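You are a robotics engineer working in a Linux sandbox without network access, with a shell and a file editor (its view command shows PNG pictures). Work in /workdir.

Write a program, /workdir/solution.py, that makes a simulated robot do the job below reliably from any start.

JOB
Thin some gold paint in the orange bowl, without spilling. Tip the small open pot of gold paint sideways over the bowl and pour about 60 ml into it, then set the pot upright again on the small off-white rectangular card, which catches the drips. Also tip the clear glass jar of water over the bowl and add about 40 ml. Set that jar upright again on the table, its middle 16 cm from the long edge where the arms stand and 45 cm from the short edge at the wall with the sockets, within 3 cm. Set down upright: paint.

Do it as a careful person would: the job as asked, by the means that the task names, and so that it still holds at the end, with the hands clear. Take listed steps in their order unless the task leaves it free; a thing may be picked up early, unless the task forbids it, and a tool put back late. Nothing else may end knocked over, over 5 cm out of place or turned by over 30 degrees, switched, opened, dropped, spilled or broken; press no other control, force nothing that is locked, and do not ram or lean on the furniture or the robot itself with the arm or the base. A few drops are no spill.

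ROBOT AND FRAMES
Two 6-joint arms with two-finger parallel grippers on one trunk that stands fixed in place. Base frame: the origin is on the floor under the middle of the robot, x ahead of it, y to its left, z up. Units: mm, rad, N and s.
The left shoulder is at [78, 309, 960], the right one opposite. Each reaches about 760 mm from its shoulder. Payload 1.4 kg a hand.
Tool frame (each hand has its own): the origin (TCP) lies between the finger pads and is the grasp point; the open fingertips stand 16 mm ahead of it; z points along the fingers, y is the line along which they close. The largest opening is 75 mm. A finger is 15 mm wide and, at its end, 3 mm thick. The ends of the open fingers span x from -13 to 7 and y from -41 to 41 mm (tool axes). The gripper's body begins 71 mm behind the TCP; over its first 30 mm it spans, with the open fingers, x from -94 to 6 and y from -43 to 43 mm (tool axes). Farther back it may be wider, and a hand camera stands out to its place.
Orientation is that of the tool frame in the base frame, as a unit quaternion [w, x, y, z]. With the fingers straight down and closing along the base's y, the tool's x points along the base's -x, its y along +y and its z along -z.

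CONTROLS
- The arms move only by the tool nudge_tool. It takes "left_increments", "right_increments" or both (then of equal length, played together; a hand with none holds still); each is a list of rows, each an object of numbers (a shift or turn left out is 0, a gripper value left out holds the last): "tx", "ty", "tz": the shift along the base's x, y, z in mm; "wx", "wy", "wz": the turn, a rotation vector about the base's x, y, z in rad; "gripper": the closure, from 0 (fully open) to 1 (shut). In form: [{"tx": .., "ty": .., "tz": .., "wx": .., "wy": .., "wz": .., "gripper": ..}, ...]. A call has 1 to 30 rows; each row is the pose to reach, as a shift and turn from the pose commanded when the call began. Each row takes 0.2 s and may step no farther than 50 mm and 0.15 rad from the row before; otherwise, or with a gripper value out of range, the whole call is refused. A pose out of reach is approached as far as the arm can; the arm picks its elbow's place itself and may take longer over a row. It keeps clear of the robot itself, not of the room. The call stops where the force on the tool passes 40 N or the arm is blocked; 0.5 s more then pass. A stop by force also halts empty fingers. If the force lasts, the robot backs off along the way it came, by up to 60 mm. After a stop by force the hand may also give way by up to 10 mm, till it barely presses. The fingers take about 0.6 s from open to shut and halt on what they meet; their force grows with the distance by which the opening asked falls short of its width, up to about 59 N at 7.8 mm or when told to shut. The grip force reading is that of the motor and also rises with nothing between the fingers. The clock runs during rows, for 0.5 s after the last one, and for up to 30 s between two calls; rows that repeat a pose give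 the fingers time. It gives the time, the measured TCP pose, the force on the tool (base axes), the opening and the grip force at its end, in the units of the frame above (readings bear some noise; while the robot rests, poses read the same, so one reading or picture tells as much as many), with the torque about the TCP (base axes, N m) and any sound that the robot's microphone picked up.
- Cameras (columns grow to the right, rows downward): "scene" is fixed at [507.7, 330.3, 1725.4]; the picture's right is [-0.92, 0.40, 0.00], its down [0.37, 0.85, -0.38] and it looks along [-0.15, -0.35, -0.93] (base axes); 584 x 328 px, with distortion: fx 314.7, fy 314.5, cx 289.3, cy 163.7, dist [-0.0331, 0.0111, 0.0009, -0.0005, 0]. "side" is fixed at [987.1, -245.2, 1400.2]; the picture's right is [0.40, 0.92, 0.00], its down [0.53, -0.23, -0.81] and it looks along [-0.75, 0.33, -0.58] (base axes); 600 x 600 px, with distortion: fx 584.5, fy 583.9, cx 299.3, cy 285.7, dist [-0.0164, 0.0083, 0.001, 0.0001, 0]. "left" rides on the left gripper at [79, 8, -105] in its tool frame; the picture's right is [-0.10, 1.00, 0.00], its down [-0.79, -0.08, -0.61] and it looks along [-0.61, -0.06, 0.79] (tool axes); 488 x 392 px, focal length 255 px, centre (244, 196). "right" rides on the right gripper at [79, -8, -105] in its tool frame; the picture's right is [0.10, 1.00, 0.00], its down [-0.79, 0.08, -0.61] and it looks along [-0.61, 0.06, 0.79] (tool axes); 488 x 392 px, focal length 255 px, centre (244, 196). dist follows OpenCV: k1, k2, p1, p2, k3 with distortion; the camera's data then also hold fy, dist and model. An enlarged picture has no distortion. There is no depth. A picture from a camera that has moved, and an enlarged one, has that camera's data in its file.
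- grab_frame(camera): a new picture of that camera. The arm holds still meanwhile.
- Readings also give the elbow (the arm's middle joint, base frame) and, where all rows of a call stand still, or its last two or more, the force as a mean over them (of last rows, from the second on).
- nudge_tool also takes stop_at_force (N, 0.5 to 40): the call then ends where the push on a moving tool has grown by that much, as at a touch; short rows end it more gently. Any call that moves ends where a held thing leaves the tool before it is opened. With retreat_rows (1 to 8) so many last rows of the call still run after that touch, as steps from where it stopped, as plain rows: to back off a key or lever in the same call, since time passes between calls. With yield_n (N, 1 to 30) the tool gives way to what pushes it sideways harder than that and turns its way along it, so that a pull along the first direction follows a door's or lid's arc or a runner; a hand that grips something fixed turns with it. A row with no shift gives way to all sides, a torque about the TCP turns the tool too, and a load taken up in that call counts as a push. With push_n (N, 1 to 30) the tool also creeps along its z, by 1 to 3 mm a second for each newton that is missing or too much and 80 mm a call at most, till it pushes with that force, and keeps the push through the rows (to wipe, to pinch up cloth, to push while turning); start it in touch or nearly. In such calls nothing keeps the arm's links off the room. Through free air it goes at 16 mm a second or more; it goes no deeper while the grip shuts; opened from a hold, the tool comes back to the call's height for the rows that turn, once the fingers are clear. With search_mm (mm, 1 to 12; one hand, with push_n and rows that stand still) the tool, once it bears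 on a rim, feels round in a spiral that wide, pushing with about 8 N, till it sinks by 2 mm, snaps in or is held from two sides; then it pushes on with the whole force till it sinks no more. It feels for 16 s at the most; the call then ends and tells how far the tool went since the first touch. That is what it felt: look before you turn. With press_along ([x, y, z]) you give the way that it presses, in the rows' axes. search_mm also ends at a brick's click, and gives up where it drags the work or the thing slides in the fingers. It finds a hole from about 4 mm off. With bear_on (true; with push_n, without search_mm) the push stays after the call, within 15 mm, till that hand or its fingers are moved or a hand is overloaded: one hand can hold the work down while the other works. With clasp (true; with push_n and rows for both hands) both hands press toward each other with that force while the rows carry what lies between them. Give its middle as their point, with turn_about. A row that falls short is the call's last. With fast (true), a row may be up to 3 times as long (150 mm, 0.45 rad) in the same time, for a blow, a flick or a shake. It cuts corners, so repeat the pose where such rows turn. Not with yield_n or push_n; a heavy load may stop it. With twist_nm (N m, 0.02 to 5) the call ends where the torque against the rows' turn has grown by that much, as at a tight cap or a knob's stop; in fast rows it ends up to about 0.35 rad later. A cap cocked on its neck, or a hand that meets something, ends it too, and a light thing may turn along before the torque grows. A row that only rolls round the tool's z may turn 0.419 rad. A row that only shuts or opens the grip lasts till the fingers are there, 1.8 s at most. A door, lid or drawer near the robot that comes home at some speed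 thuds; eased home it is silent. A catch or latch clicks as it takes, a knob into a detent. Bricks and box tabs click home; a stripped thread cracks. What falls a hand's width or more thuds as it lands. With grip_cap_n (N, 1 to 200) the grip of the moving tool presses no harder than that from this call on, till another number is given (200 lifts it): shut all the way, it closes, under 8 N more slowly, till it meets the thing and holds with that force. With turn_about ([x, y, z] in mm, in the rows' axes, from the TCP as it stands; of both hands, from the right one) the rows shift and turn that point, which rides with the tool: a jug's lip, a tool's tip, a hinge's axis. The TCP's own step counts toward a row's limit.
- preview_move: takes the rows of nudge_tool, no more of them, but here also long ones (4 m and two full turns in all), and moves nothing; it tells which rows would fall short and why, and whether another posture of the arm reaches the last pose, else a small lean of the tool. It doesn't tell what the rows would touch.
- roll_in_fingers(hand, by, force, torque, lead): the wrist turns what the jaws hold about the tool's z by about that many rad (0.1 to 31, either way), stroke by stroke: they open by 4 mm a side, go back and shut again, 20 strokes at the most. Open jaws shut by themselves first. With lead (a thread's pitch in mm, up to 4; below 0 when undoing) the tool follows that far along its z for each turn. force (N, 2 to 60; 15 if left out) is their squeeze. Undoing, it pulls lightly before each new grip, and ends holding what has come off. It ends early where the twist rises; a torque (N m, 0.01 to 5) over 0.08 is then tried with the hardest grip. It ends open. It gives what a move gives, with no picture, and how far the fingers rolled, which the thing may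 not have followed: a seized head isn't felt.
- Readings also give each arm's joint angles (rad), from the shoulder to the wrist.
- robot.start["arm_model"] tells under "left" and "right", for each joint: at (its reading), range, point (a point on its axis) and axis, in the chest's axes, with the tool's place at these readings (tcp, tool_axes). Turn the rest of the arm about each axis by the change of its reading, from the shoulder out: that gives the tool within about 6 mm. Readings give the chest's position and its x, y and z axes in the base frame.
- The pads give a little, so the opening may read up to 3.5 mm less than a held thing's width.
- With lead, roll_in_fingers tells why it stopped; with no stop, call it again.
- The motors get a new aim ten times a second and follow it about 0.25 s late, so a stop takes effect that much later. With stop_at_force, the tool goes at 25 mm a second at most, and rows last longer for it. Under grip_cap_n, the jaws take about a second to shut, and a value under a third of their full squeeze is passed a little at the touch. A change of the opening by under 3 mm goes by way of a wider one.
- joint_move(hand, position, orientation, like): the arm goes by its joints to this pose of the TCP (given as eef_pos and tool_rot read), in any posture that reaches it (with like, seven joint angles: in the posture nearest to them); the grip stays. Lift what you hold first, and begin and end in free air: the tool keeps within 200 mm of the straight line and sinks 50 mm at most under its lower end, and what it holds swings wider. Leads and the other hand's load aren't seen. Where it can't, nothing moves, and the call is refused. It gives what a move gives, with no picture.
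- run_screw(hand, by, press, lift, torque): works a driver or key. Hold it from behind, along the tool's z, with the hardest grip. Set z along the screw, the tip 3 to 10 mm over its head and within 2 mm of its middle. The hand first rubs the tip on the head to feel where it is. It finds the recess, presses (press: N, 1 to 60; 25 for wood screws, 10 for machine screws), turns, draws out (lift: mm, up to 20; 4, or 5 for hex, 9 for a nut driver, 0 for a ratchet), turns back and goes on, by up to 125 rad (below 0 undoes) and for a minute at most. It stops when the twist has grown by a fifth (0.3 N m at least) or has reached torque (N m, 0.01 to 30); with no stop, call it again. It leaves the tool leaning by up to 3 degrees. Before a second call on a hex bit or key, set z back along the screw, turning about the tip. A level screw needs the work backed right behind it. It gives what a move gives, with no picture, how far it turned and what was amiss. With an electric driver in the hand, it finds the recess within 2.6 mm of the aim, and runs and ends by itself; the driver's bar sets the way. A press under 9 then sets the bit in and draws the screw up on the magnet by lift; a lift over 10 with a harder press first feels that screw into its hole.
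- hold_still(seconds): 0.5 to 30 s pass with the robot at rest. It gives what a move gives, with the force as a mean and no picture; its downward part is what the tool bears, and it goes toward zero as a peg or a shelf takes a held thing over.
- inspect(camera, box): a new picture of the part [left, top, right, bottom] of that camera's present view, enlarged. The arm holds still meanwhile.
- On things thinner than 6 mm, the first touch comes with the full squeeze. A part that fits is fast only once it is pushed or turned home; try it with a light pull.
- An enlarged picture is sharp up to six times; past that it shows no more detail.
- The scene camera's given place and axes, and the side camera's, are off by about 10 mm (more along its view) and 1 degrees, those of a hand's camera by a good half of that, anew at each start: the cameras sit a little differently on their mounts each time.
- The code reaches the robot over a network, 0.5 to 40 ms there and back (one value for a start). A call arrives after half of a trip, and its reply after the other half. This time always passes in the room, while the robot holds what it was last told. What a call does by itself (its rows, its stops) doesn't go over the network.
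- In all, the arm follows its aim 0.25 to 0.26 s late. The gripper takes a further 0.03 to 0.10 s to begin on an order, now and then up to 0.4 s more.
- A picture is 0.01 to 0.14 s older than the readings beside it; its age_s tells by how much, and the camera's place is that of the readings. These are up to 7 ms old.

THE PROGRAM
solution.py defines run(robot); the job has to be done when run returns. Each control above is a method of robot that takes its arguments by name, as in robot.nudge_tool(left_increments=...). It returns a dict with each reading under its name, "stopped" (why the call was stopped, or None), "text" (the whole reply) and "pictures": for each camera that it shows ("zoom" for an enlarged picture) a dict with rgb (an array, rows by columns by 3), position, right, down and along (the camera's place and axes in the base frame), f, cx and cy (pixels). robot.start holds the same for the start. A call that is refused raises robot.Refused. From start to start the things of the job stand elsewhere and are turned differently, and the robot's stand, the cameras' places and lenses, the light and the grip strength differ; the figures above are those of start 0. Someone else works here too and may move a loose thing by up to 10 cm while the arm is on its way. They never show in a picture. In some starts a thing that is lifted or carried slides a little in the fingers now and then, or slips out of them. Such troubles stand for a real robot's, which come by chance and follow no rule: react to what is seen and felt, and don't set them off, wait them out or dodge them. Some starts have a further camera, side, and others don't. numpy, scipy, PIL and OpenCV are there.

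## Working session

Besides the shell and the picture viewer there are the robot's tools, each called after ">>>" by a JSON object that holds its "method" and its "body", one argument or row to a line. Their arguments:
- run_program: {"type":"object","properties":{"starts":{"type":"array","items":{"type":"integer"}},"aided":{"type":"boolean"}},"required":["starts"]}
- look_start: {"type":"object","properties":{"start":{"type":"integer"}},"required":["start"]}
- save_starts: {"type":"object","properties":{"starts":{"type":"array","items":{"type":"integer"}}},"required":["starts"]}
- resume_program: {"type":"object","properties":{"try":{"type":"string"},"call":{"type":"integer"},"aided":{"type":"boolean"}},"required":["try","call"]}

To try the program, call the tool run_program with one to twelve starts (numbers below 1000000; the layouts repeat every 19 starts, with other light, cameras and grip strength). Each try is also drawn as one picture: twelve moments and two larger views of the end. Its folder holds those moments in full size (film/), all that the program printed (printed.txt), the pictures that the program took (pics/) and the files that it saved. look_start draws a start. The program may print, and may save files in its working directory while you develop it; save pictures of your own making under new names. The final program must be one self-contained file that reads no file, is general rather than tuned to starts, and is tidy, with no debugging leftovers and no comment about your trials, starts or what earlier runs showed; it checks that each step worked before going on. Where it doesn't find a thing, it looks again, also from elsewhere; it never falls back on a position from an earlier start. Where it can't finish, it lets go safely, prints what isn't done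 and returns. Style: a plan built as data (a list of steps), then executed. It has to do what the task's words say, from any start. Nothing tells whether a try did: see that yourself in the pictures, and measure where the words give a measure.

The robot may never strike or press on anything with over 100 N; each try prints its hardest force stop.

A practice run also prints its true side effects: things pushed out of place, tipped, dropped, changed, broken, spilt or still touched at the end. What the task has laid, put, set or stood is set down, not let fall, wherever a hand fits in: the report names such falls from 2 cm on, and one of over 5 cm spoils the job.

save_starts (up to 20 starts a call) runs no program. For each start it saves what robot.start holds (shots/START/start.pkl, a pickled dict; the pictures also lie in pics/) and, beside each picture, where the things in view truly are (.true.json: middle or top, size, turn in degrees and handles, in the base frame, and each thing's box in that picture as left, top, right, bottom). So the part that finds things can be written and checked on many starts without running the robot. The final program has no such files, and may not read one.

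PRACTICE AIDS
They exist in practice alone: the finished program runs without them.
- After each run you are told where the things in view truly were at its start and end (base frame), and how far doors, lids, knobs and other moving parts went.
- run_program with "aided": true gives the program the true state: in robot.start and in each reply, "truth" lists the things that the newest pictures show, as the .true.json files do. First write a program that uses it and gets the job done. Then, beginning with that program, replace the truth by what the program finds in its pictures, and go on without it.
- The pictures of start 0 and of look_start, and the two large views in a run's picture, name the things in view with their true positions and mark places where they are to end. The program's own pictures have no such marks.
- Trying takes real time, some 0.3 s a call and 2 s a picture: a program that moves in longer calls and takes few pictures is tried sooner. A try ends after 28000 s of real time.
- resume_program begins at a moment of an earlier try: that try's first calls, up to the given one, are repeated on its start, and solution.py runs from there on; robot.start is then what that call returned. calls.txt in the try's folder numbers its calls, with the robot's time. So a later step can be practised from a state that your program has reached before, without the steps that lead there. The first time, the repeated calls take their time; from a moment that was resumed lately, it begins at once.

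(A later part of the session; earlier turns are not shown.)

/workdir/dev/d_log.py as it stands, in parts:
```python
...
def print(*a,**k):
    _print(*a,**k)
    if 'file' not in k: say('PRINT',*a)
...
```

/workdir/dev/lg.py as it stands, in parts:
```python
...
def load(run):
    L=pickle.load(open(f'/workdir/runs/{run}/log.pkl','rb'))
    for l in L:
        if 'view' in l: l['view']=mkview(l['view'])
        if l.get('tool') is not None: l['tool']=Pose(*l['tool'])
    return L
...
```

View /workdir/m.png

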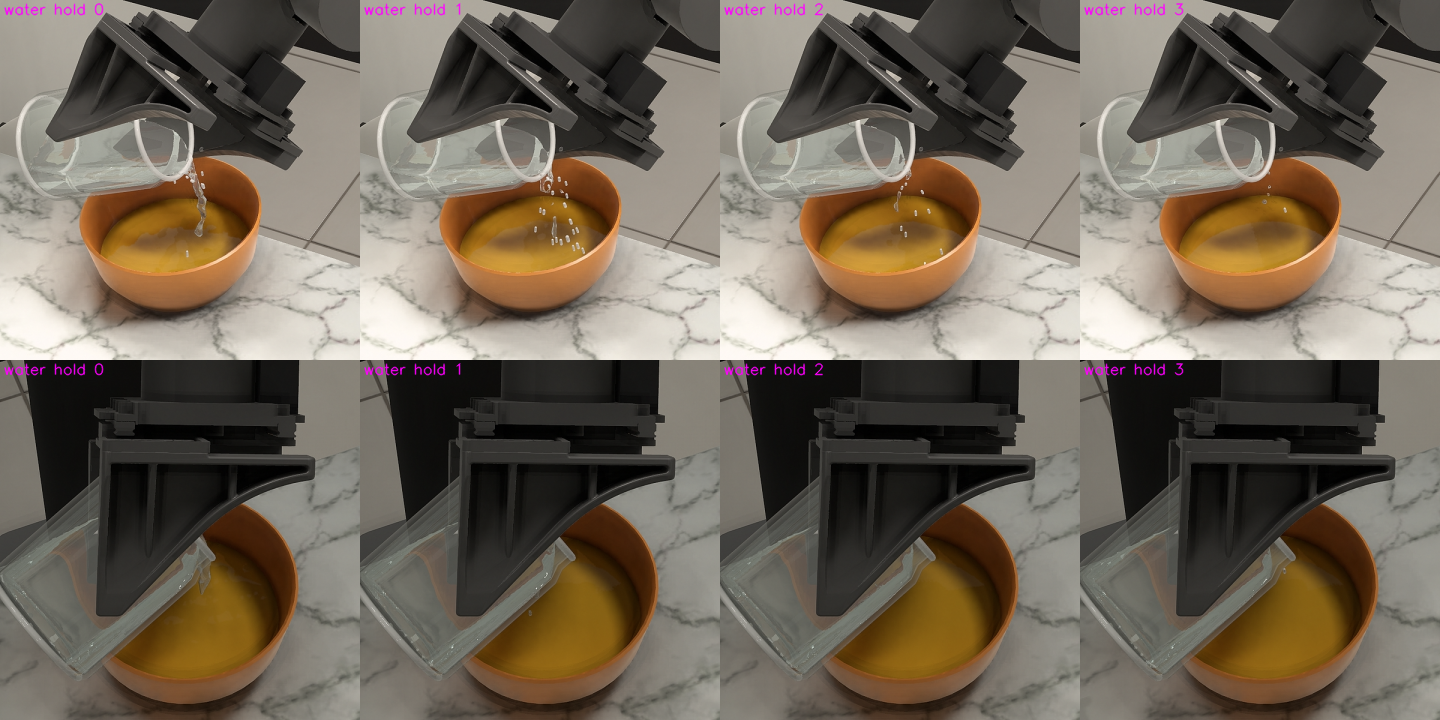

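```bash
cd /workdir/dev; for s in 38 45 50 40 47 51; do echo $s; grep -hE "fit (spot|glimpse|search) \['(bowl|card)|HUNT" ../runs/011_start$s/log.txt | cut -c12-100 | sed 's/  */ /g; s/fit //' | tr '\n' '|' | cut -c1-800; echo; done;  grep -A12 STOPPED ../runs/011_start45/log.txt | head -1 | cut -c1-900; grep -n -B3 -A8 -i "left the tool" ../runs/011_start45/calls.txt | cut -c1-200; head -c 600 ../runs/011_start45/calls.txt; python3 - <<'E'
import pickle,numpy as np
np.set_printoptions(precision=2,suppress=True)
for m in pickle.load(open('/workdir/runs/011_start45/moves.pkl','rb'))[9:19]: print(m['who'],len(m['path']),(m['got']-m['path'][-1])*57.3,m['trim']*57.3,m['weight'])
E
```

```text
38
 spot ['bowl'] 21 [0.2 1.4 0. ] 0.99| spot ['bowl'] 21 [-1.4 0.4 0. ] 0.58| spot ['bowl'] 12 [7.8 4.7 0. ] 0.64| spot ['bowl'] 12 [-6.6 4.7 0. ] 0.35| spot ['bowl'] 12 [12.8 -6. 0. ] 0.2| spot ['bowl'] 12 [11.9 -9.9 0. ] 0.2| glimpse ['bowl'] 21 [-1.4 0.4 0. ] 0.58|HUNT bowl| spot ['bowl'] 21 [-0.9 2.3 0. ] 0.57| spot ['bowl'] 12 [3.4 4.8 0. ] 0.57| spot ['bowl'] 12 [ 9. -11.3 0. ] 0.16| spot ['bowl'] 12 [-3.8 3.7 0. ] 0.22| spot ['bowl'] 12 [13.6 -5.8 0. ] 0.18| glimpse ['bowl'] 21 [-0.9 2.3 0. ] 0.57| spot ['bowl'] 21 [0.8 0. 0. ] 0.98| glimpse ['card'] 21 [-4. -0.4 0. ] 0.76| glimpse ['card'] 21 [ 7.6 -4.7 0. ] 0.49|HUNT card| glimpse ['card'] 21 [-2.4 -2. 0. ] 0.74| glimpse ['card'] 21 [ 7.3 -5.3 0. ] 0.53| spot ['card'] 21 [ 0.2 -0.2 0. ] 0.69| spot ['bowl'] 21 [-2.2 1.5 0. ] 0.98| sp

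45
 spot ['bowl'] 21 [0. 1. 0.] 0.98| spot ['bowl'] 21 [-0.2 -0.2 0. ] 0.97| spot ['bowl'] 21 [-0.6 0.2 0. ] 0.97| glimpse ['card'] 21 [0. 1.7 0. ] 0.74| glimpse ['card'] 21 [-0.3 0.6 0. ] 0.72| spot ['card'] 21 [-1.2 1.9 0. ] 0.63| spot ['bowl'] 21 [-1.3 0.2 0. ] 0.98| spot ['bowl'] 21 [ 0.5 -2.1 0. ] 0.97| spot ['bowl'] 21 [0.6 1.7 0. ] 0.85| spot ['bowl'] 21 [-1.1 -0.9 0. ] 0.98|

50
 spot ['bowl'] 21 [-0.4 0.6 0. ] 0.99| spot ['bowl'] 21 [-2. 0.5 0. ] 0.62| spot ['bowl'] 12 [-10.5 13. 0. ] 0.56| spot ['bowl'] 12 [5.4 5.1 0. ] 0.32| spot ['bowl'] 12 [12.4 0.4 0. ] 0.41| spot ['bowl'] 12 [ 4.3 -10.3 0. ] 0.16| glimpse ['bowl'] 21 [-2. 0.5 0. ] 0.62|HUNT bowl| spot ['bowl'] 21 [ 0. -0.2 0. ] 0.59| spot ['bowl'] 12 [ 7.5 -3.2 0. ] 0.2| spot ['bowl'] 12 [-7.1 -8.3 0. ] 0.61| spot ['bowl'] 12 [ 14.4 -11.3 0. ] 0.39| spot ['bowl'] 12 [ 9. -0.8 0. ] 0.35| glimpse ['bowl'] 21 [ 0. -0.2 0. ] 0.59| spot ['bowl'] 21 [0.5 0.7 0. ] 0.98| spot ['bowl'] 21 [-1.3 -0.4 0. ] 0.59| spot ['bowl'] 12 [-9.3 10. 0. ] 0.58| spot ['bowl'] 12 [ 0.9 -12.6 0. ] 0.16| spot ['bowl'] 12 [12.4 -6.5 0. ] 0.45| spot ['bowl'] 12 [11.9 14.2 0. ] 0.31| glimpse ['bowl'] 21 [-1.3 -0.4 0. ] 0.59| spot ['bowl

40
 spot ['bowl'] 21 [0.5 1.5 0. ] 0.98| spot ['bowl'] 21 [-1. -0.9 0. ] 0.59| spot ['bowl'] 12 [-10.2 13.8 0. ] 0.57| spot ['bowl'] 12 [-6.9 1.1 0. ] 0.28| spot ['bowl'] 12 [14.4 -3.1 0. ] 0.45| spot ['bowl'] 12 [10.8 -4.2 0. ] 0.2| glimpse ['bowl'] 21 [-1. -0.9 0. ] 0.59|HUNT bowl| spot ['bowl'] 21 [-2.8 1.9 0. ] 0.58| spot ['bowl'] 12 [-12.6 9.8 0. ] 0.29| spot ['bowl'] 12 [1.7 9.5 0. ] 0.58| spot ['bowl'] 12 [13.6 -4.4 0. ] 0.35| spot ['bowl'] 12 [ 8.4 -3.8 0. ] 0.37| glimpse ['bowl'] 21 [-2.8 1.9 0. ] 0.58| spot ['bowl'] 21 [-1.2 1.6 0. ] 0.98| spot ['bowl'] 21 [-0.2 0.3 0. ] 0.57| spot ['bowl'] 12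 [2.1 9. 0. ] 0.58| spot ['bowl'] 12 [-10.7 13.2 0. ] 0.2| spot ['bowl'] 12 [ 5. -13.2 0. ] 0.42| spot ['bowl'] 12 [ 2.8 -11.1 0. ] 0.27| glimpse ['bowl'] 21 [-0.2 0.3 0. ] 0.57| spot ['bowl'] 

47
 spot ['bowl'] 21 [0. 0.4 0. ] 0.99| spot ['bowl'] 21 [-0.7 -0.4 0. ] 0.56| spot ['bowl'] 12 [-14.4 12.3 0. ] 0.36| spot ['bowl'] 12 [ 6.2 -0.6 0. ] 0.55| spot ['bowl'] 12 [ 3.9 -11.7 0. ] 0.14| spot ['bowl'] 12 [8.5 0.3 0. ] 0.05| glimpse ['bowl'] 21 [-0.7 -0.4 0. ] 0.56|HUNT bowl| spot ['bowl'] 21 [ 1. -0.2 0. ] 0.53| spot ['bowl'] 12 [-4.5 -2.8 0. ] 0.21| spot ['bowl'] 12 [4.1 8.3 0. ] 0.46| spot ['bowl'] 12 [14.4 -8.1 0. ] 0.26| spot ['bowl'] 12 [ 6.2 -3.2 0. ] 0.17| glimpse ['bowl'] 21 [ 1. -0.2 0. ] 0.53| spot ['bowl'] 21 [-1. 0.9 0. ] 0.97| spot ['bowl'] 21 [ 0.2 -0.2 0. ] 0.5| spot ['bowl'] 12 [9.3 0.2 0. ] 0.13| spot ['bowl'] 12 [4.3 7.9 0. ] 0.47| spot ['bowl'] 12 [10.5 10.1 0. ] 0.1| spot ['bowl'] 12 [ -1.6 -12.5 0. ] 0.18| glimpse ['bowl'] 21 [ 0.2 -0.2 0. ] 0.5| spot ['bowl'] 

51
 spot ['bowl'] 21 [ 1.4 -0.8 0. ] 0.99| spot ['bowl'] 21 [ 0.7 -2.1 0. ] 0.63| spot ['bowl'] 12 [-11.4 13. 0. ] 0.58| spot ['bowl'] 12 [11. -8.4 0. ] 0.59| spot ['bowl'] 12 [0.9 4.5 0. ] 0.34| spot ['bowl'] 12 [10.7 -6.2 0. ] 0.18| glimpse ['bowl'] 21 [ 0.7 -2.1 0. ] 0.63|HUNT bowl| spot ['bowl'] 21 [ 0.2 -1.1 0. ] 0.63| spot ['bowl'] 12 [-13. 13.6 0. ] 0.59| spot ['bowl'] 12 [ 11.2 -12.4 0. ] 0.62| spot ['bowl'] 12 [-1.1 0.7 0. ] 0.37| spot ['bowl'] 12 [ 2.8 -9.9 0. ] 0.2| glimpse ['bowl'] 21 [ 0.2 -1.1 0. ] 0.63| spot ['bowl'] 21 [-1.6 2.7 0. ] 0.97| spot ['bowl'] 21 [ 1.7 -2.4 0. ] 0.63| spot ['bowl'] 12 [9.4 4.6 0. ] 0.59| spot ['bowl'] 12 [ 6. -0.2 0. ] 0.28| spot ['bowl'] 12 [11.9 -8.7 0. ] 0.27| spot ['bowl'] 12 [ 9.6 -6.3 0. ] 0.29| glimpse ['bowl'] 21 [ 1.7 -2.4 0. ] 0.63| spot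 ['

 277  85.5 STOPPED nudge_tool stopped in row 8 (left hand): the held thing left the tool; the commanded pose is now the measured one " 74.9\nright_grasp_force: 0.1\nright_joint angles: [-0.567, -0.047, 0.0, 1.703, 1.213, 1.621, 0.003]\nright_elbow: [68.3, -303.2, 1224.9]\nleft joints allow a turn about the tool's z of: [1.92, -2.094]\nchest position: [-0.1, -0.0, 959.9]\nchest axes: [[1.0, 0.0, 0.0], [0.0, 1.0, 0.0], [0.0, 0.0, 1.0]]\nstopped in row 8 (left hand): the held thing left the tool; the commanded pose is now the measured one"
1 3.7 s nudge_tool
2 6.5 s nudge_tool
3 6.6 s grab_frame
4 6.6 s inspect
5 6.7 s inspect
6 6.7 s inspect
7 6.7 s inspect
8 6.7 s inspect
9 6.8 s inspect
10 6.8 s inspect
11 6.8 s inspect
12 6.9 s inspect
13 36.9 s grab_frame
14 42.0 s nudge_tool
15 42.0 s grab_frame
16 46.5 s nudge_tool
17 46.5 s grab_frame
18 50.2 s nudge_tool
19 57.0 s nudge_tool
20 57.9 s nudge_tool
21 57.9 s grab_frame
22 62.7 s nudge_tool
23 62.7 s grab_frame
24 68.5 s nudge_tool
25 68.5 s grab_frame
26 72.0 s nudge_tool
27 72.1 s grab_frame
28 75.5 s nudge_tool
29 75.5 s grab_frame
30 79.0 s nudge_tool
31 80.3 s nudge_topick_up 5 [ 0.19 -0.03  0.23  0.19  0.35  0.08] [-0.19  0.49 -0.45 -0.08 -0.31 -0.12] 0.0
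pick_up 6 [-0.2  -0.33  0.07 -0.   -0.35  0.14] [-0.33  0.51 -0.61 -0.21 -0.55 -0.18] 0.0
pick_up 4 [-0.09 -0.33 -0.05 -0.   -0.23  0.14] [-0.  0. -0. -0. -0. -0.] 3.2
recover>release 4 [ 0.    0.92  0.17  1.03  0.11 -0.11] [-0.  0. -0. -0. -0. -0.] 0.0
recover>release 11 [0.01 2.36 0.47 0.66 0.15 0.09] [-0.  0. -0. -0. -0. -0.] 0.0
pick_up>locate>look_down>travel 7 [-0.13 -0.05  4.19 -1.09 -0.18 -0.22] [-0.  0. -0. -0. -0. -0.] 0.0
pick_up>travel 9 [0.51 2.61 0.03 1.61 1.24 0.06] [-0.  0. -0. -0. -0. -0.] 0.0
pick_up 6 [ 0.36  1.26  0.74  1.73  1.   -0.18] [-0.  0. -0. -0. -0. -0.] 0.0
pick_up 6 [-0.14  0.47 -0.24  0.83  0.05 -0.34] [-0.25 -0.88 -0.52 -1.21 -0.7   0.13] 0.0
pick_up 5 [-0.26  0.03 -0.43  0.55 -0.25 -0.44] [-0.15 -1.21 -0.35 -1.79 -0.73  0.36] 0.0
```

```bash
cd /workdir/dev && ls -la && cat mk.sh && cat p1_geometry.py
```

```text
total 232212
drwxr-xr-x 2 agent agent      4096 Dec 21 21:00 .
drwxr-xr-x 8 agent agent      4096 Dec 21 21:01 ..
-rw-r--r-- 1 agent agent      2283 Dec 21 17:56 bot.py
-rw-r--r-- 1 agent agent      1461 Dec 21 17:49 cam.py
-rw-r--r-- 1 agent agent      1502 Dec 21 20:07 cases.py
-rw-r--r-- 1 agent agent     56148 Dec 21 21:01 core.py
-rw-r--r-- 1 agent agent      4223 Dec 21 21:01 d_log.py
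-rw-r--r-- 1 agent agent      1655 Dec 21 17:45 kin.py
-rw-r--r-- 1 agent agent      1360 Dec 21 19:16 lg.py
-rw-r--r-- 1 agent agent         0 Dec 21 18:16 log.txt
-rwxr-xr-x 1 agent agent       162 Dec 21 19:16 mk.sh
-rw-r--r-- 1 agent agent      1098 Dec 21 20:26 mk_tops.py
-rw-r--r-- 1 agent agent       718 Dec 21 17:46 mont.py
-rw-r--r-- 1 agent agent     11618 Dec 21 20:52 p1_geometry.py
-rw-r--r-- 1 agent agent      8785 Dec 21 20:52 p2_find.py
-rw-r--r-- 1 agent agent     13176 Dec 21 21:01 p3_arm.py
-rw-r--r-- 1 agent agent      6617 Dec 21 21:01 p4_room.py
-rw-r--r-- 1 agent agent     15952 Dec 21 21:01 p5_job.py
-rw-r--r-- 1 agent agent     52572 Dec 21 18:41 probe_rows.pkl
-rw-r--r-- 1 agent agent      4062 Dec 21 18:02 reg.py
-rw-r--r-- 1 agent agent       646 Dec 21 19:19 t_18.py
-rw-r--r-- 1 agent agent      2380 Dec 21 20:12 t_bench.py
-rw-r--r-- 1 agent agent       890 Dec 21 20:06 t_close.py
-rw-r--r-- 1 agent agent       917 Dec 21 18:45 t_col.py
-rw-r--r-- 1 agent agent       403 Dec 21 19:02 t_e2.py
-rw-r--r-- 1 agent agent      2176 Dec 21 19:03 t_edge.py
-rw-r--r-- 1 agent agent      1759 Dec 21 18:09 t_fit.py
-rw-r--r-- 1 agent agent       738 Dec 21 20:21 t_hand.py
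-rw-r--r-- 1 agent agent      1813 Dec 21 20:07 t_hough.py
-rw-r--r-- 1 agent agent       612 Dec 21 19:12 t_lens.py
-rw-r--r-- 1 agent agent      2019 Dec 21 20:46 t_level.py
-rw-r--r-- 1 agent agent       751 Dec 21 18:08 t_met.py
-rw-r--r-- 1 agent agent       815 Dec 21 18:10 t_met2.py
-rw-r--r-- 1 agent agent      2029 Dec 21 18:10 t_met3.py
-rw-r--r-- 1 agent agent      1723 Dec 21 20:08 t_model.py
-rw-r--r-- 1 agent agent      3430 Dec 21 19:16 t_plan.py
-rw-r--r-- 1 agent agent       935 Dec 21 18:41 t_probe.py
-rw-r--r-- 1 agent agent       473 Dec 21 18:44 t_probe2.py
-rw-r--r-- 1 agent agent       779 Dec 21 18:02 t_reg.py
-rw-r--r-- 1 agent agent       971 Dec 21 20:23 t_scene.py
-rw-r--r-- 1 agent agent      1205 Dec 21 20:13 t_there.py
-rw-r--r-- 1 agent agent      1281 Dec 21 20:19 t_there2.py
-rw-r--r-- 1 agent agent       808 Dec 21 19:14 t_tips.py
-rw-r--r-- 1 agent agent       632 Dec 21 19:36 t_v.py
-rw-r--r-- 1 agent agent       332 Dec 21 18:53 t_wall.py
-rw-r--r-- 1 agent agent      2057 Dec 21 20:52 t_wall2.py
-rw-r--r-- 1 agent agent 110348686 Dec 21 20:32 tops.pkl
-rw-r--r-- 1 agent agent      1264 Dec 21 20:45 walls.py
-rw-r--r-- 1 agent agent  63529775 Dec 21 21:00 walls0.pkl
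-rw-r--r-- 1 agent agent  63529777 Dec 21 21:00 walls1.pkl
-rw-r--r-- 1 agent agent      1061 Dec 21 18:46 x_collect.py
-rw-r--r-- 1 agent agent        99 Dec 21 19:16 x_dry.py
-rw-r--r-- 1 agent agent      6223 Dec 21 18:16 x_exp1.py
-rw-r--r-- 1 agent agent       849 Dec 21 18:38 x_probe.py
-rw-r--r-- 1 agent agent      1397 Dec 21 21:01 x_watch.py
-rw-r--r-- 1 agent agent       561 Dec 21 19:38 x_which.py
#!/bin/bash
cd /workdir/dev; cat p1_geometry.py p2_find.py p3_arm.py p4_room.py p5_job.py > core.py; cat core.py "$@" > ../solution.py; python3 -c "import core" 
"""Thin the gold paint: pour 60 ml of paint and 40 ml of water into the orange bowl.

The scene camera gives a top view of the veined table. Each picture from a hand is matched to
that view, which calibrates the arms; all places are given in the frame of that view (mm, rad).
"""
import copy
from typing import NamedTuple

import cv2
import numpy as np
from scipy.optimize import least_squares
from scipy.spatial.transform import Rotation

TABLE_Z = 750.0
UP = np.array([0.0, 0.0, 1.0])
DEG = np.pi / 180


class Trouble(Exception):
    """A step did not work."""


# ---------------------------------------------------------------- geometry

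def rotation(vector):
    return cv2.Rodrigues(np.asarray(vector, float))[0]


def rotation_vector(matrix):
    return Rotation.from_matrix(matrix).as_rotvec()


def heading(angle):
    return np.array([np.cos(angle), np.sin(angle), 0.0])


def bearing(vector):
    return np.arctan2(vector[1], vector[0])


def at_height(place, height):
    return np.array([place[0], place[1], TABLE_Z + height])


def apart(a, b):
    return np.linalg.norm((a - b)[:2])


def meet_table(eye, rays):
    return eye + rays * (TABLE_Z - eye[2]) / np.minimum(rays[:, 2:], -1e-3)


def unit_circle(count):
    angles = np.linspace(0, 2 * np.pi, count, endpoint=False)
    return np.c_[np.cos(angles), np.sin(angles), np.zeros(count)]


class Pose(NamedTuple):
    p: np.ndarray
    R: np.ndarray

    def __matmul__(self, other):
        return Pose(self.p + self.R @ other.p, self.R @ other.R)

    def inverse(self):
        return Pose(-self.R.T @ self.p, self.R.T)

    def apply(self, points):
        return np.asarray(points) @ self.R.T + self.p

    def shifted(self, shift):
        return Pose(self.p + shift, self.R)

    def offset_to(self, other):
        """Shift and turn, in the outer axes, that take this pose to the other."""
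        return np.r_[other.p - self.p, rotation_vector(other.R @ self.R.T)]

    def moved(self, offset):
        return Pose(self.p + offset[:3], rotation(offset[3:]) @ self.R)


def hand_axes(azimuth, pitch):
    """Tool axes with the fingers closing level, leaning by pitch from straight down toward azimuth."""
    return rotation(azimuth * UP) @ rotation([0, -pitch, 0]) @ np.diag([-1.0, 1.0, -1.0])


def eased(count):
    """Fractions of a move, row by row, with a soft start and end."""
    return 0.5 - 0.5 * np.cos(np.pi * np.arange(1, count + 1) / count)


# ---------------------------------------------------------------- pictures

class View:
    """A picture with its camera."""

    def __init__(self, picture):
        self.rgb = np.ascontiguousarray(picture["rgb"], np.uint8)
        u, _, vt = np.linalg.svd(np.array([picture["right"], picture["down"], picture["along"]], float).T)
        self.pose = Pose(np.array(picture["position"], float), u @ vt)
        self.f = picture["f"]
        self.K = np.array([[self.f, 0, picture["cx"] - 0.5],
                           [0, picture.get("fy", self.f), picture["cy"] - 0.5], [0, 0, 1.0]])
        self.dist = np.array(picture.get("dist", np.zeros(5)), float)
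        self.size = np.array(self.rgb.shape[1::-1])
        self.free = np.ones(self.rgb.shape[:2], bool)

    def placed(self, pose):
        view = copy.copy(self)
        view.pose = pose
        return view

    def project(self, points):
        """Pixels of the points; those behind the camera land far outside the picture."""
        local = (np.asarray(points, float) - self.pose.p) @ self.pose.R
        depth = np.maximum(local[..., 2], 1e-3)
        x, y = (local[..., 0] / depth).clip(-9, 9), (local[..., 1] / depth).clip(-9, 9)
        if self.dist.any():
            k1, k2, p1, p2, k3 = self.dist
            r2 = np.minimum(x * x + y * y, 3)
            gain = 1 + r2 * (k1 + r2 * (k2 + r2 * k3))
            x, y = (x * gain + 2 * p1 * x * y + p2 * (r2 + 2 * x * x),
                    y * gain + p1 * (r2 + 2 * y * y) + 2 * p2 * x * y)
        return np.stack([self.K[0, 0] * x + self.K[0, 2], self.K[1, 1] * y + self.K[1, 2]], -1)

    def on_table(self, pixels):
        flat = cv2.undistortPoints(np.asarray(pixels, float).reshape(-1, 1, 2), self.K, self.dist).reshape(-1, 2)
        return meet_table(self.pose.p, np.c_[flat, np.ones(len(flat))] @ self.pose.R.T)

    def sees(self, pixels):
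        inside = ((pixels > 2) & (pixels < self.size - 3)).all(-1)
        index = np.where(inside[..., None], pixels, 0).round().astype(int)
        return inside & self.free[index[..., 1], index[..., 0]]


def sample(image, pixels):
    """Bilinear values of the image at an array of pixels of any shape."""
    flat = np.asarray(pixels, np.float32).reshape(-1, 2)
    padded = np.zeros((-(-len(flat) // 1024) * 1024, 2), np.float32)
    padded[:len(flat)] = flat
    values = cv2.remap(image, padded.reshape(-1, 1024, 2), None, cv2.INTER_LINEAR, borderMode=cv2.BORDER_REPLICATE)
    return values.reshape(len(padded), -1)[:len(flat)].reshape(pixels.shape[:-1] + image.shape[2:])


def blur(image, sigma):
    return cv2.GaussianBlur(np.asarray(image, np.float32), (0, 0), sigma)


def plane_grid(corner, shape, height=0.0, step=1.0):
    x, y = np.meshgrid(corner[0] + step * np.arange(shape[0]), corner[1] + step * np.arange(shape[1]), indexing="ij")
    return np.stack([x, y, np.full_like(x, TABLE_Z + height)], -1)


def veins(rgb, valid):
    """The fine pattern of a surface, without its shading."""
    weight = valid.astype(np.float32)
    grey = np.log(rgb.astype(np.float32).mean(-1) + 12) * weight

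    def mean(image, sigma):
        return blur(image, sigma) / np.maximum(blur(weight, sigma), 1e-3)

    detail = (mean(grey, 1.2) - mean(grey, 7)) * weight
    return np.clip(detail / (np.sqrt(mean(detail ** 2, 14)) + 0.02), -2.5, 2.5)


def top_view(whole, parts):
    """One sharp picture of the table, as if taken straight down, from enlarged parts of a whole one."""
    grid = plane_grid(TableMap.CORNER, TableMap.SHAPE)
    coarse = sample(whole.rgb, whole.project(grid)).astype(np.float32)
    total, weights = 0.01 * coarse, np.full(TableMap.SHAPE, 0.01, np.float32)
    for part in parts:
        pixels = part.project(grid)
        weight = np.minimum(pixels, part.size - 1 - pixels).min(-1).clip(0, 25).astype(np.float32)
        if weight.any():
            fine = sample(part.rgb, pixels).astype(np.float32)
            exposure = blur(coarse * weight[..., None], 40) / (blur(fine * weight[..., None], 40) + 1e-3)
            total += weight[..., None] * fine * exposure
            weights += weight
    eye = whole.pose.p
    cy, cx = eye[:2] - TableMap.CORNER + 0.5
    top = View(dict(rgb=(total / weights[..., None]).clip(0, 255), position=eye, right=[0, 1, 0], down=[1, 0, 0],
                    along=[0, 0, -1], f=eye[2] - TABLE_Z, cx=cx, cy=cy))
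    top.free = weights > 1
    return top


class TableMap:
    """A top view of the table at 1 mm a pixel, against which pictures are placed."""

    CORNER, SHAPE = np.array([200.0, -900.0]), (680, 1560)
    PATCH = 16

    def __init__(self, top):
        self.eye = top.pose.p
        pixels = top.project(plane_grid(self.CORNER, self.SHAPE))
        self.known = top.sees(pixels)
        self.pattern = veins(sample(top.rgb, pixels), self.known)

    def _usable(self, view, grid):
        pixels = view.project(grid)
        grain = ((grid - view.pose.p) ** 2).sum(-1) / max(view.pose.p[2] - TABLE_Z, 1) / view.f
        return pixels, view.sees(pixels) & (grain < 3.5)

    def _matches(self, view, reach):
        """Pairs of a place on the table and the pixel that shows it."""
        half, places, spots = self.PATCH, [], []
        known = self.known[::8, ::8]
        rows, columns = np.nonzero(self._usable(view, plane_grid(self.CORNER, known.shape, step=8))[1] & known)
        if len(rows) < 40:
            return np.zeros((0, 3)), np.zeros((0, 2))
        first = 8 * np.array([rows.min(), columns.min()])
        shape = 8 * np.array([rows.max(), columns.max()]) - first + 1
        pixels, valid = self._usable(view, plane_grid(self.CORNER + first, shape))
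        rgb = sample(view.rgb, pixels)
        valid &= rgb.min(-1) > 0.45 * np.percentile(rgb.min(-1)[valid], 75)
        pattern = veins(rgb, valid)
        stride = int(np.clip(np.sqrt(valid.sum() / 300), 8, 24))
        for i in range(half, shape[0] - half, stride):
            for j in range(half, shape[1] - half, stride):
                patch = np.s_[i - half:i + half + 1, j - half:j + half + 1]
                if valid[patch].mean() < 0.85 or pattern[patch].std() < 0.3:
                    continue
                low = np.maximum(first + (i, j) - half - reach, 0)
                high = first + (i, j) + half + reach + 1
                fit = cv2.matchTemplate(self.pattern[low[0]:high[0], low[1]:high[1]], pattern[patch],
                                        cv2.TM_CCOEFF_NORMED)
                _, best, _, (b, a) = cv2.minMaxLoc(fit)
                if best > 0.55 and 0 < a < fit.shape[0] - 1 and 0 < b < fit.shape[1] - 1:
                    peak = (a + vertex(fit[a - 1:a + 2, b]), b + vertex(fit[a, b - 1:b + 2]))
                    places.append(at_height(self.CORNER + low + peak + half, 0))
                    spots.append(pixels[i, j])
        return np.reshape(places, (-1, 3)), np.reshape(spots, (-1, 2))

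    def locate(self, view, rough):
        """The pose from which the picture was taken and its covariance, or None."""
        offset = np.zeros(6)
        for reach, tolerance in ((70, 3.5), (14, 1.8), (5, 1.0))[0 if rough else 1:]:
            current = view.placed(view.pose.moved(offset))
            places, spots = self._matches(current, reach)
            if len(places) < 12:
                return None
            _, agree = cv2.findHomography(current.on_table(spots)[:, :2], places[:, :2], cv2.RANSAC, tolerance,
                                          maxIters=5000)
            if agree is None or agree.sum() < 12:
                return None
            places, spots = places[agree.ravel() > 0], spots[agree.ravel() > 0]

            def misfit(x):
                seen = view.placed(view.pose.moved(x)).on_table(spots)
                return np.r_[(seen - places)[:, :2].ravel(), x[:3] / 30, x[3:] / 0.15]

            fit = least_squares(misfit, offset, loss="soft_l1", x_scale=[1] * 3 + [0.005] * 3)
            offset = fit.x
        if np.std(fit.fun[:-6]) > 0.7:
            return None
        return view.pose.moved(offset), np.linalg.inv(fit.jac.T @ fit.jac)

    def lean(self, views):
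        """The turn of the top view's camera that makes the map agree in shape with these pictures."""
        sets = []
        for view in views:
            found = self.locate(view, rough=True)
            if found is not None:
                view = view.placed(found[0])
                sets.append((view, *self._matches(view, 4)))

        def misfit(x):
            errors = [x[:2] / 0.02]
            for (view, places, spots), offset in zip(sets, x[2:].reshape(-1, 6)):
                rays = (places - self.eye) @ rotation([*x[:2], 0]).T
                errors.append((view.placed(view.pose.moved(offset)).on_table(spots) - meet_table(self.eye, rays)).ravel())
            return np.concatenate(errors)

        best = least_squares(misfit, np.zeros(2 + 6 * len(sets)), loss="cauchy", f_scale=0.7, x_scale="jac")
        return np.array([0, 0, 0, *best.x[:2], 0])


def vertex(three):
    """Where the parabola through three values peaks, from the middle one."""
    bend = three[0] - 2 * three[1] + three[2]
    return 0.5 * (three[0] - three[2]) / bend if bend < -1e-9 else 0.0
```

```bash
cd /workdir/dev && cat p2_find.py
```

```text
# ---------------------------------------------------------------- finding things

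class Ring(NamedTuple):
    """A level circle on a thing: an edge, or a stripe of half width band. Only its near arc may show."""
    height: float
    radius: float
    band: float = 0.0
    arc: float = np.pi

    def lines(self, eye):
        angles = bearing(eye) + np.linspace(-self.arc, self.arc, int(13 * self.arc))
        return [np.c_[self.radius * np.cos(angles), self.radius * np.sin(angles), np.full(len(angles), self.height)]]


class Wall(NamedTuple):
    """An upright round wall, which shows as two straight lines."""
    low: float
    high: float
    radius: float
    band: float = 0.0

    def lines(self, eye):
        half = np.arccos(self.radius / max(np.hypot(*eye[:2]), self.radius))
        heights = np.linspace(self.low, self.high, 11)[:, None] * UP
        return [self.radius * heading(bearing(eye) + side * half) + heights for side in (-1, 1)]


class Sheet(NamedTuple):
    """A level rectangle."""
    height: float
    length: float
    width: float
    band: float = 0.0

    def lines(self, eye):
        corners = np.array([[1, 1, 2], [-1, 1, 2], [-1, -1, 2], [1, -1, 2]]) * [self.length, self.width, self.height] / 2
        return [np.linspace(a, b, 17)[2:-2] for a, b in zip(corners, np.roll(corners, 1, 0))]


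class Thing(NamedTuple):
    """The size and looks of a thing: its outline, the score that proves it, and the colour inside one of its fills."""
    name: str
    radius: float
    height: float
    parts: tuple
    proof: float
    colour: tuple
    colour_spread: tuple
    fills: tuple
    yaws: tuple = (0.0,)

    def hull(self, margin=0.0):
        rim = (self.radius + margin) * unit_circle(12)
        return np.vstack([rim + height * UP for height in (-margin, self.height / 2, self.height + margin)])


BOWL = Thing("bowl", 59.5, 51, (Ring(51, 58.3),), 0.7, (0.50, 0.60), (0.12, 0.25), (Ring(51, 58.3),))
POT = Thing("paint pot", 30, 86, (Ring(70, 23.3, 1.5), Ring(2.5, 26.3, arc=1.3), Wall(8, 45, 28.2)), 0.46,
            (0.25, 1.05), (0.09, 0.25), (Ring(50, 26.5), Ring(26, 26.5)))
JAR = Thing("water jar", 36, 90, (Ring(89, 31.7, 2.2), Ring(0.5, 33, arc=1.3), Ring(2, 31.5, 2.2, arc=1.3),
                                  Wall(30, 70, 35), Wall(6, 28, 32.6)), 0.32,
            (-0.06, 0.0), (0.03, 0.035), (Ring(41.6, 32.5), Ring(29, 32.5)))
CARD = Thing("card", 70, 3, (Sheet(3, 120, 72),), 0.6, (0.05, 0.07), (0.018, 0.03), (Sheet(3, 120, 72),),
             tuple(np.arange(12) * 15 * DEG))
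THINGS = (BOWL, POT, JAR, CARD)


class Sighting(NamedTuple):
    pose: Pose
    score: float


def likeness(view, thing):
    """How near each pixel is to the thing's colour, 0 to 1, with the table taken as grey."""
    shade = blur(np.log(view.rgb + 12.0), 1.0)
    chroma = shade[..., :2] - shade[..., 1:]
    light = np.where(view.free, view.rgb.min(-1), 0)
    chroma -= np.median(chroma[light >= np.percentile(light[view.free], 65)], 0)
    return np.exp(-0.5 * (((chroma - thing.colour) / thing.colour_spread) ** 2).sum(-1)).astype(np.float32)


def outline(parts, pose, eye):
    """The short pieces of line that the parts show to the eye: their middles, spans and bands."""
    pieces = []
    for part in parts:
        for line in part.lines(pose.inverse().apply(eye)):
            line = pose.apply(line)
            pieces.append(np.c_[(line[1:] + line[:-1]) / 2, line[1:] - line[:-1], np.full(len(line) - 1, part.band)])
    pieces = np.vstack(pieces)
    return pieces[:, :3], pieces[:, 3:6], pieces[:, 6]


def outline_scores(view, parts, pose, offsets, softness):
    """How well the picture shows the parts, up to 1, for each offset from the pose. Both its directions must agree."""
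    middles, spans, bands = outline(parts, pose, view.pose.p)
    scale = view.f / np.linalg.norm(middles - view.pose.p, axis=-1)
    shade = blur(np.log(view.rgb + 12.0), max(0.6, 0.7 * softness * scale.mean()))
    along = view.project(middles + spans / 2) - view.project(middles - spans / 2)
    lengths = np.linalg.norm(along, axis=-1) + 1e-6
    shares = along ** 2 / lengths[:, None]
    along *= (np.maximum(1.0, scale * np.maximum(1.6 * bands, softness)) / lengths)[:, None]
    across = along[:, ::-1] * [1, -1]
    turns = Rotation.from_rotvec(offsets[:, 3:]).as_matrix()
    pivot = middles.mean(0)
    pixels = view.project((middles - pivot) @ turns.transpose(0, 2, 1) + pivot + offsets[:, None, :3])
    middle, left, right, ahead, behind = (sample(shade, pixels + step) for step in (0, across, -across, along, -along))
    edge, slope, stripe, bump = ((change ** 2).sum(-1) for change in (
        left - right, ahead - behind, 2 * middle - left - right, 2 * middle - ahead - behind))
    wanted, other = np.where(bands > 0, stripe, edge), np.where(bands > 0, bump + 0.3 * edge, slope)
    shown = view.sees(pixels)
    scores = (shown * (wanted - other) / (wanted + other + 0.03 ** 2)) @ shares
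    return np.sort(scores / np.maximum(shown @ shares, 0.45 * shares.sum(0)), 1) @ [0.75, 0.25]


def fit(view, parts, pose, freedoms, reach):
    """The pose that best explains the picture, within reach along the freedoms; in doubt, the nearer one."""
    best = np.zeros(len(freedoms))
    for step, count in ((1.5, int(reach / 1.5)), (0.6, 3), (0.2, 3)):
        grid = best + step * np.mgrid[(slice(-count, count + 1),) * len(freedoms)].reshape(len(freedoms), -1).T
        scores = outline_scores(view, parts, pose, grid @ freedoms, max(0.7 * step, 0.5))
        index = np.argmax(scores - 0.003 * np.linalg.norm(grid, axis=1))
        best = grid[index]
    pivot = Pose(outline(parts, pose, view.pose.p)[0].mean(0), pose.R)
    return Sighting(pivot.moved(best @ freedoms) @ pivot.inverse() @ pose, scores[index])


def on_table(thing):
    """The freedoms of a thing that stands on the table."""
    return np.diag([1, 1, 0, 0, 0, 0.02])[[0, 1, 5] if len(thing.yaws) > 1 else [0, 1]]


def colour_scores(view, like, fill, centres, yaw):
    """How much more of the colour there is inside the fill than around it, at each centre."""
    rim = np.vstack(fill.lines(np.ones(3)))[::2] @ rotation(yaw * UP).T
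    shares = []
    for size in (0.8, 1.35):
        pixels = view.project(centres[:, None] + rim * [size, size, 1])
        shown = view.sees(pixels)
        shares.append((sample(like, pixels) * shown).sum(1) / np.maximum(shown.sum(1), 0.5 * len(rim)))
    return shares[0] - shares[1]


def search(view, thing, centres):
    """The likeliest pose of the thing, standing near one of the centres, or None."""
    like = likeness(view, thing)
    centres = centres[sample(blur(like, 8), view.project(centres + thing.fills[0].height * UP)) > 0.03]
    if not len(centres):
        return None
    scores = np.max([[colour_scores(view, like, fill, centres, yaw) for yaw in thing.yaws] for fill in thing.fills], 0)
    best, found = 0.14, None
    for _ in range(4):
        turn, index = np.unravel_index(scores.argmax(), scores.shape)
        if scores[turn, index] < 0.1:
            break
        sighting = fit(view, thing.parts, Pose(centres[index], rotation(thing.yaws[turn] * UP)), on_table(thing), 12)
        if sighting.score > thing.proof and sighting.score * scores[turn, index] > best:
            best, found = sighting.score * scores[turn, index], sighting.pose
        scores[:, np.linalg.norm(centres - centres[index], axis=1) < 30] = 0
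    return found


class Edge(NamedTuple):
    point: np.ndarray
    inward: np.ndarray


def table_edge(view, near, inward, reach, length, turns):
    """The straight line at which the table's veins end, within reach of a point, or None."""
    shade = blur(np.log(view.rgb.mean(-1) + 12), 1.0)
    depths, strip = np.arange(-reach, reach), 30
    best, edge = 0.22, None
    for turn in turns:
        normal = rotation(turn * UP) @ inward
        along = np.arange(-length / 2, length / 2, 2)[:, None] * np.cross(UP, normal)
        pixels = view.project(near + depths[:, None, None] * normal + along)
        grey, shown = sample(shade, pixels), view.sees(pixels)
        count = np.where(shown.mean(1) > 0.3, shown.sum(1), np.nan)
        veined = ((cv2.morphologyEx(grey, cv2.MORPH_BLACKHAT, np.ones((1, 7))) > 0.07) * shown).sum(1) / count
        step = np.abs(cv2.blur(np.roll(grey, 2, 0) - np.roll(grey, -2, 0), (15, 1)))
        straight = (step / (step + 0.05) * shown).sum(1) / count
        means = np.convolve(veined, np.ones(strip) / strip, "valid")
        inner, outer = means[strip:-1], means[:-strip - 1]
        scores = np.nan_to_num(straight[strip:-strip] * inner / (inner + outer + 0.05))
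        if scores.max() > best:
            best, edge = scores.max(), Edge(near + depths[scores.argmax() + strip] * normal, normal)
    return edge
```

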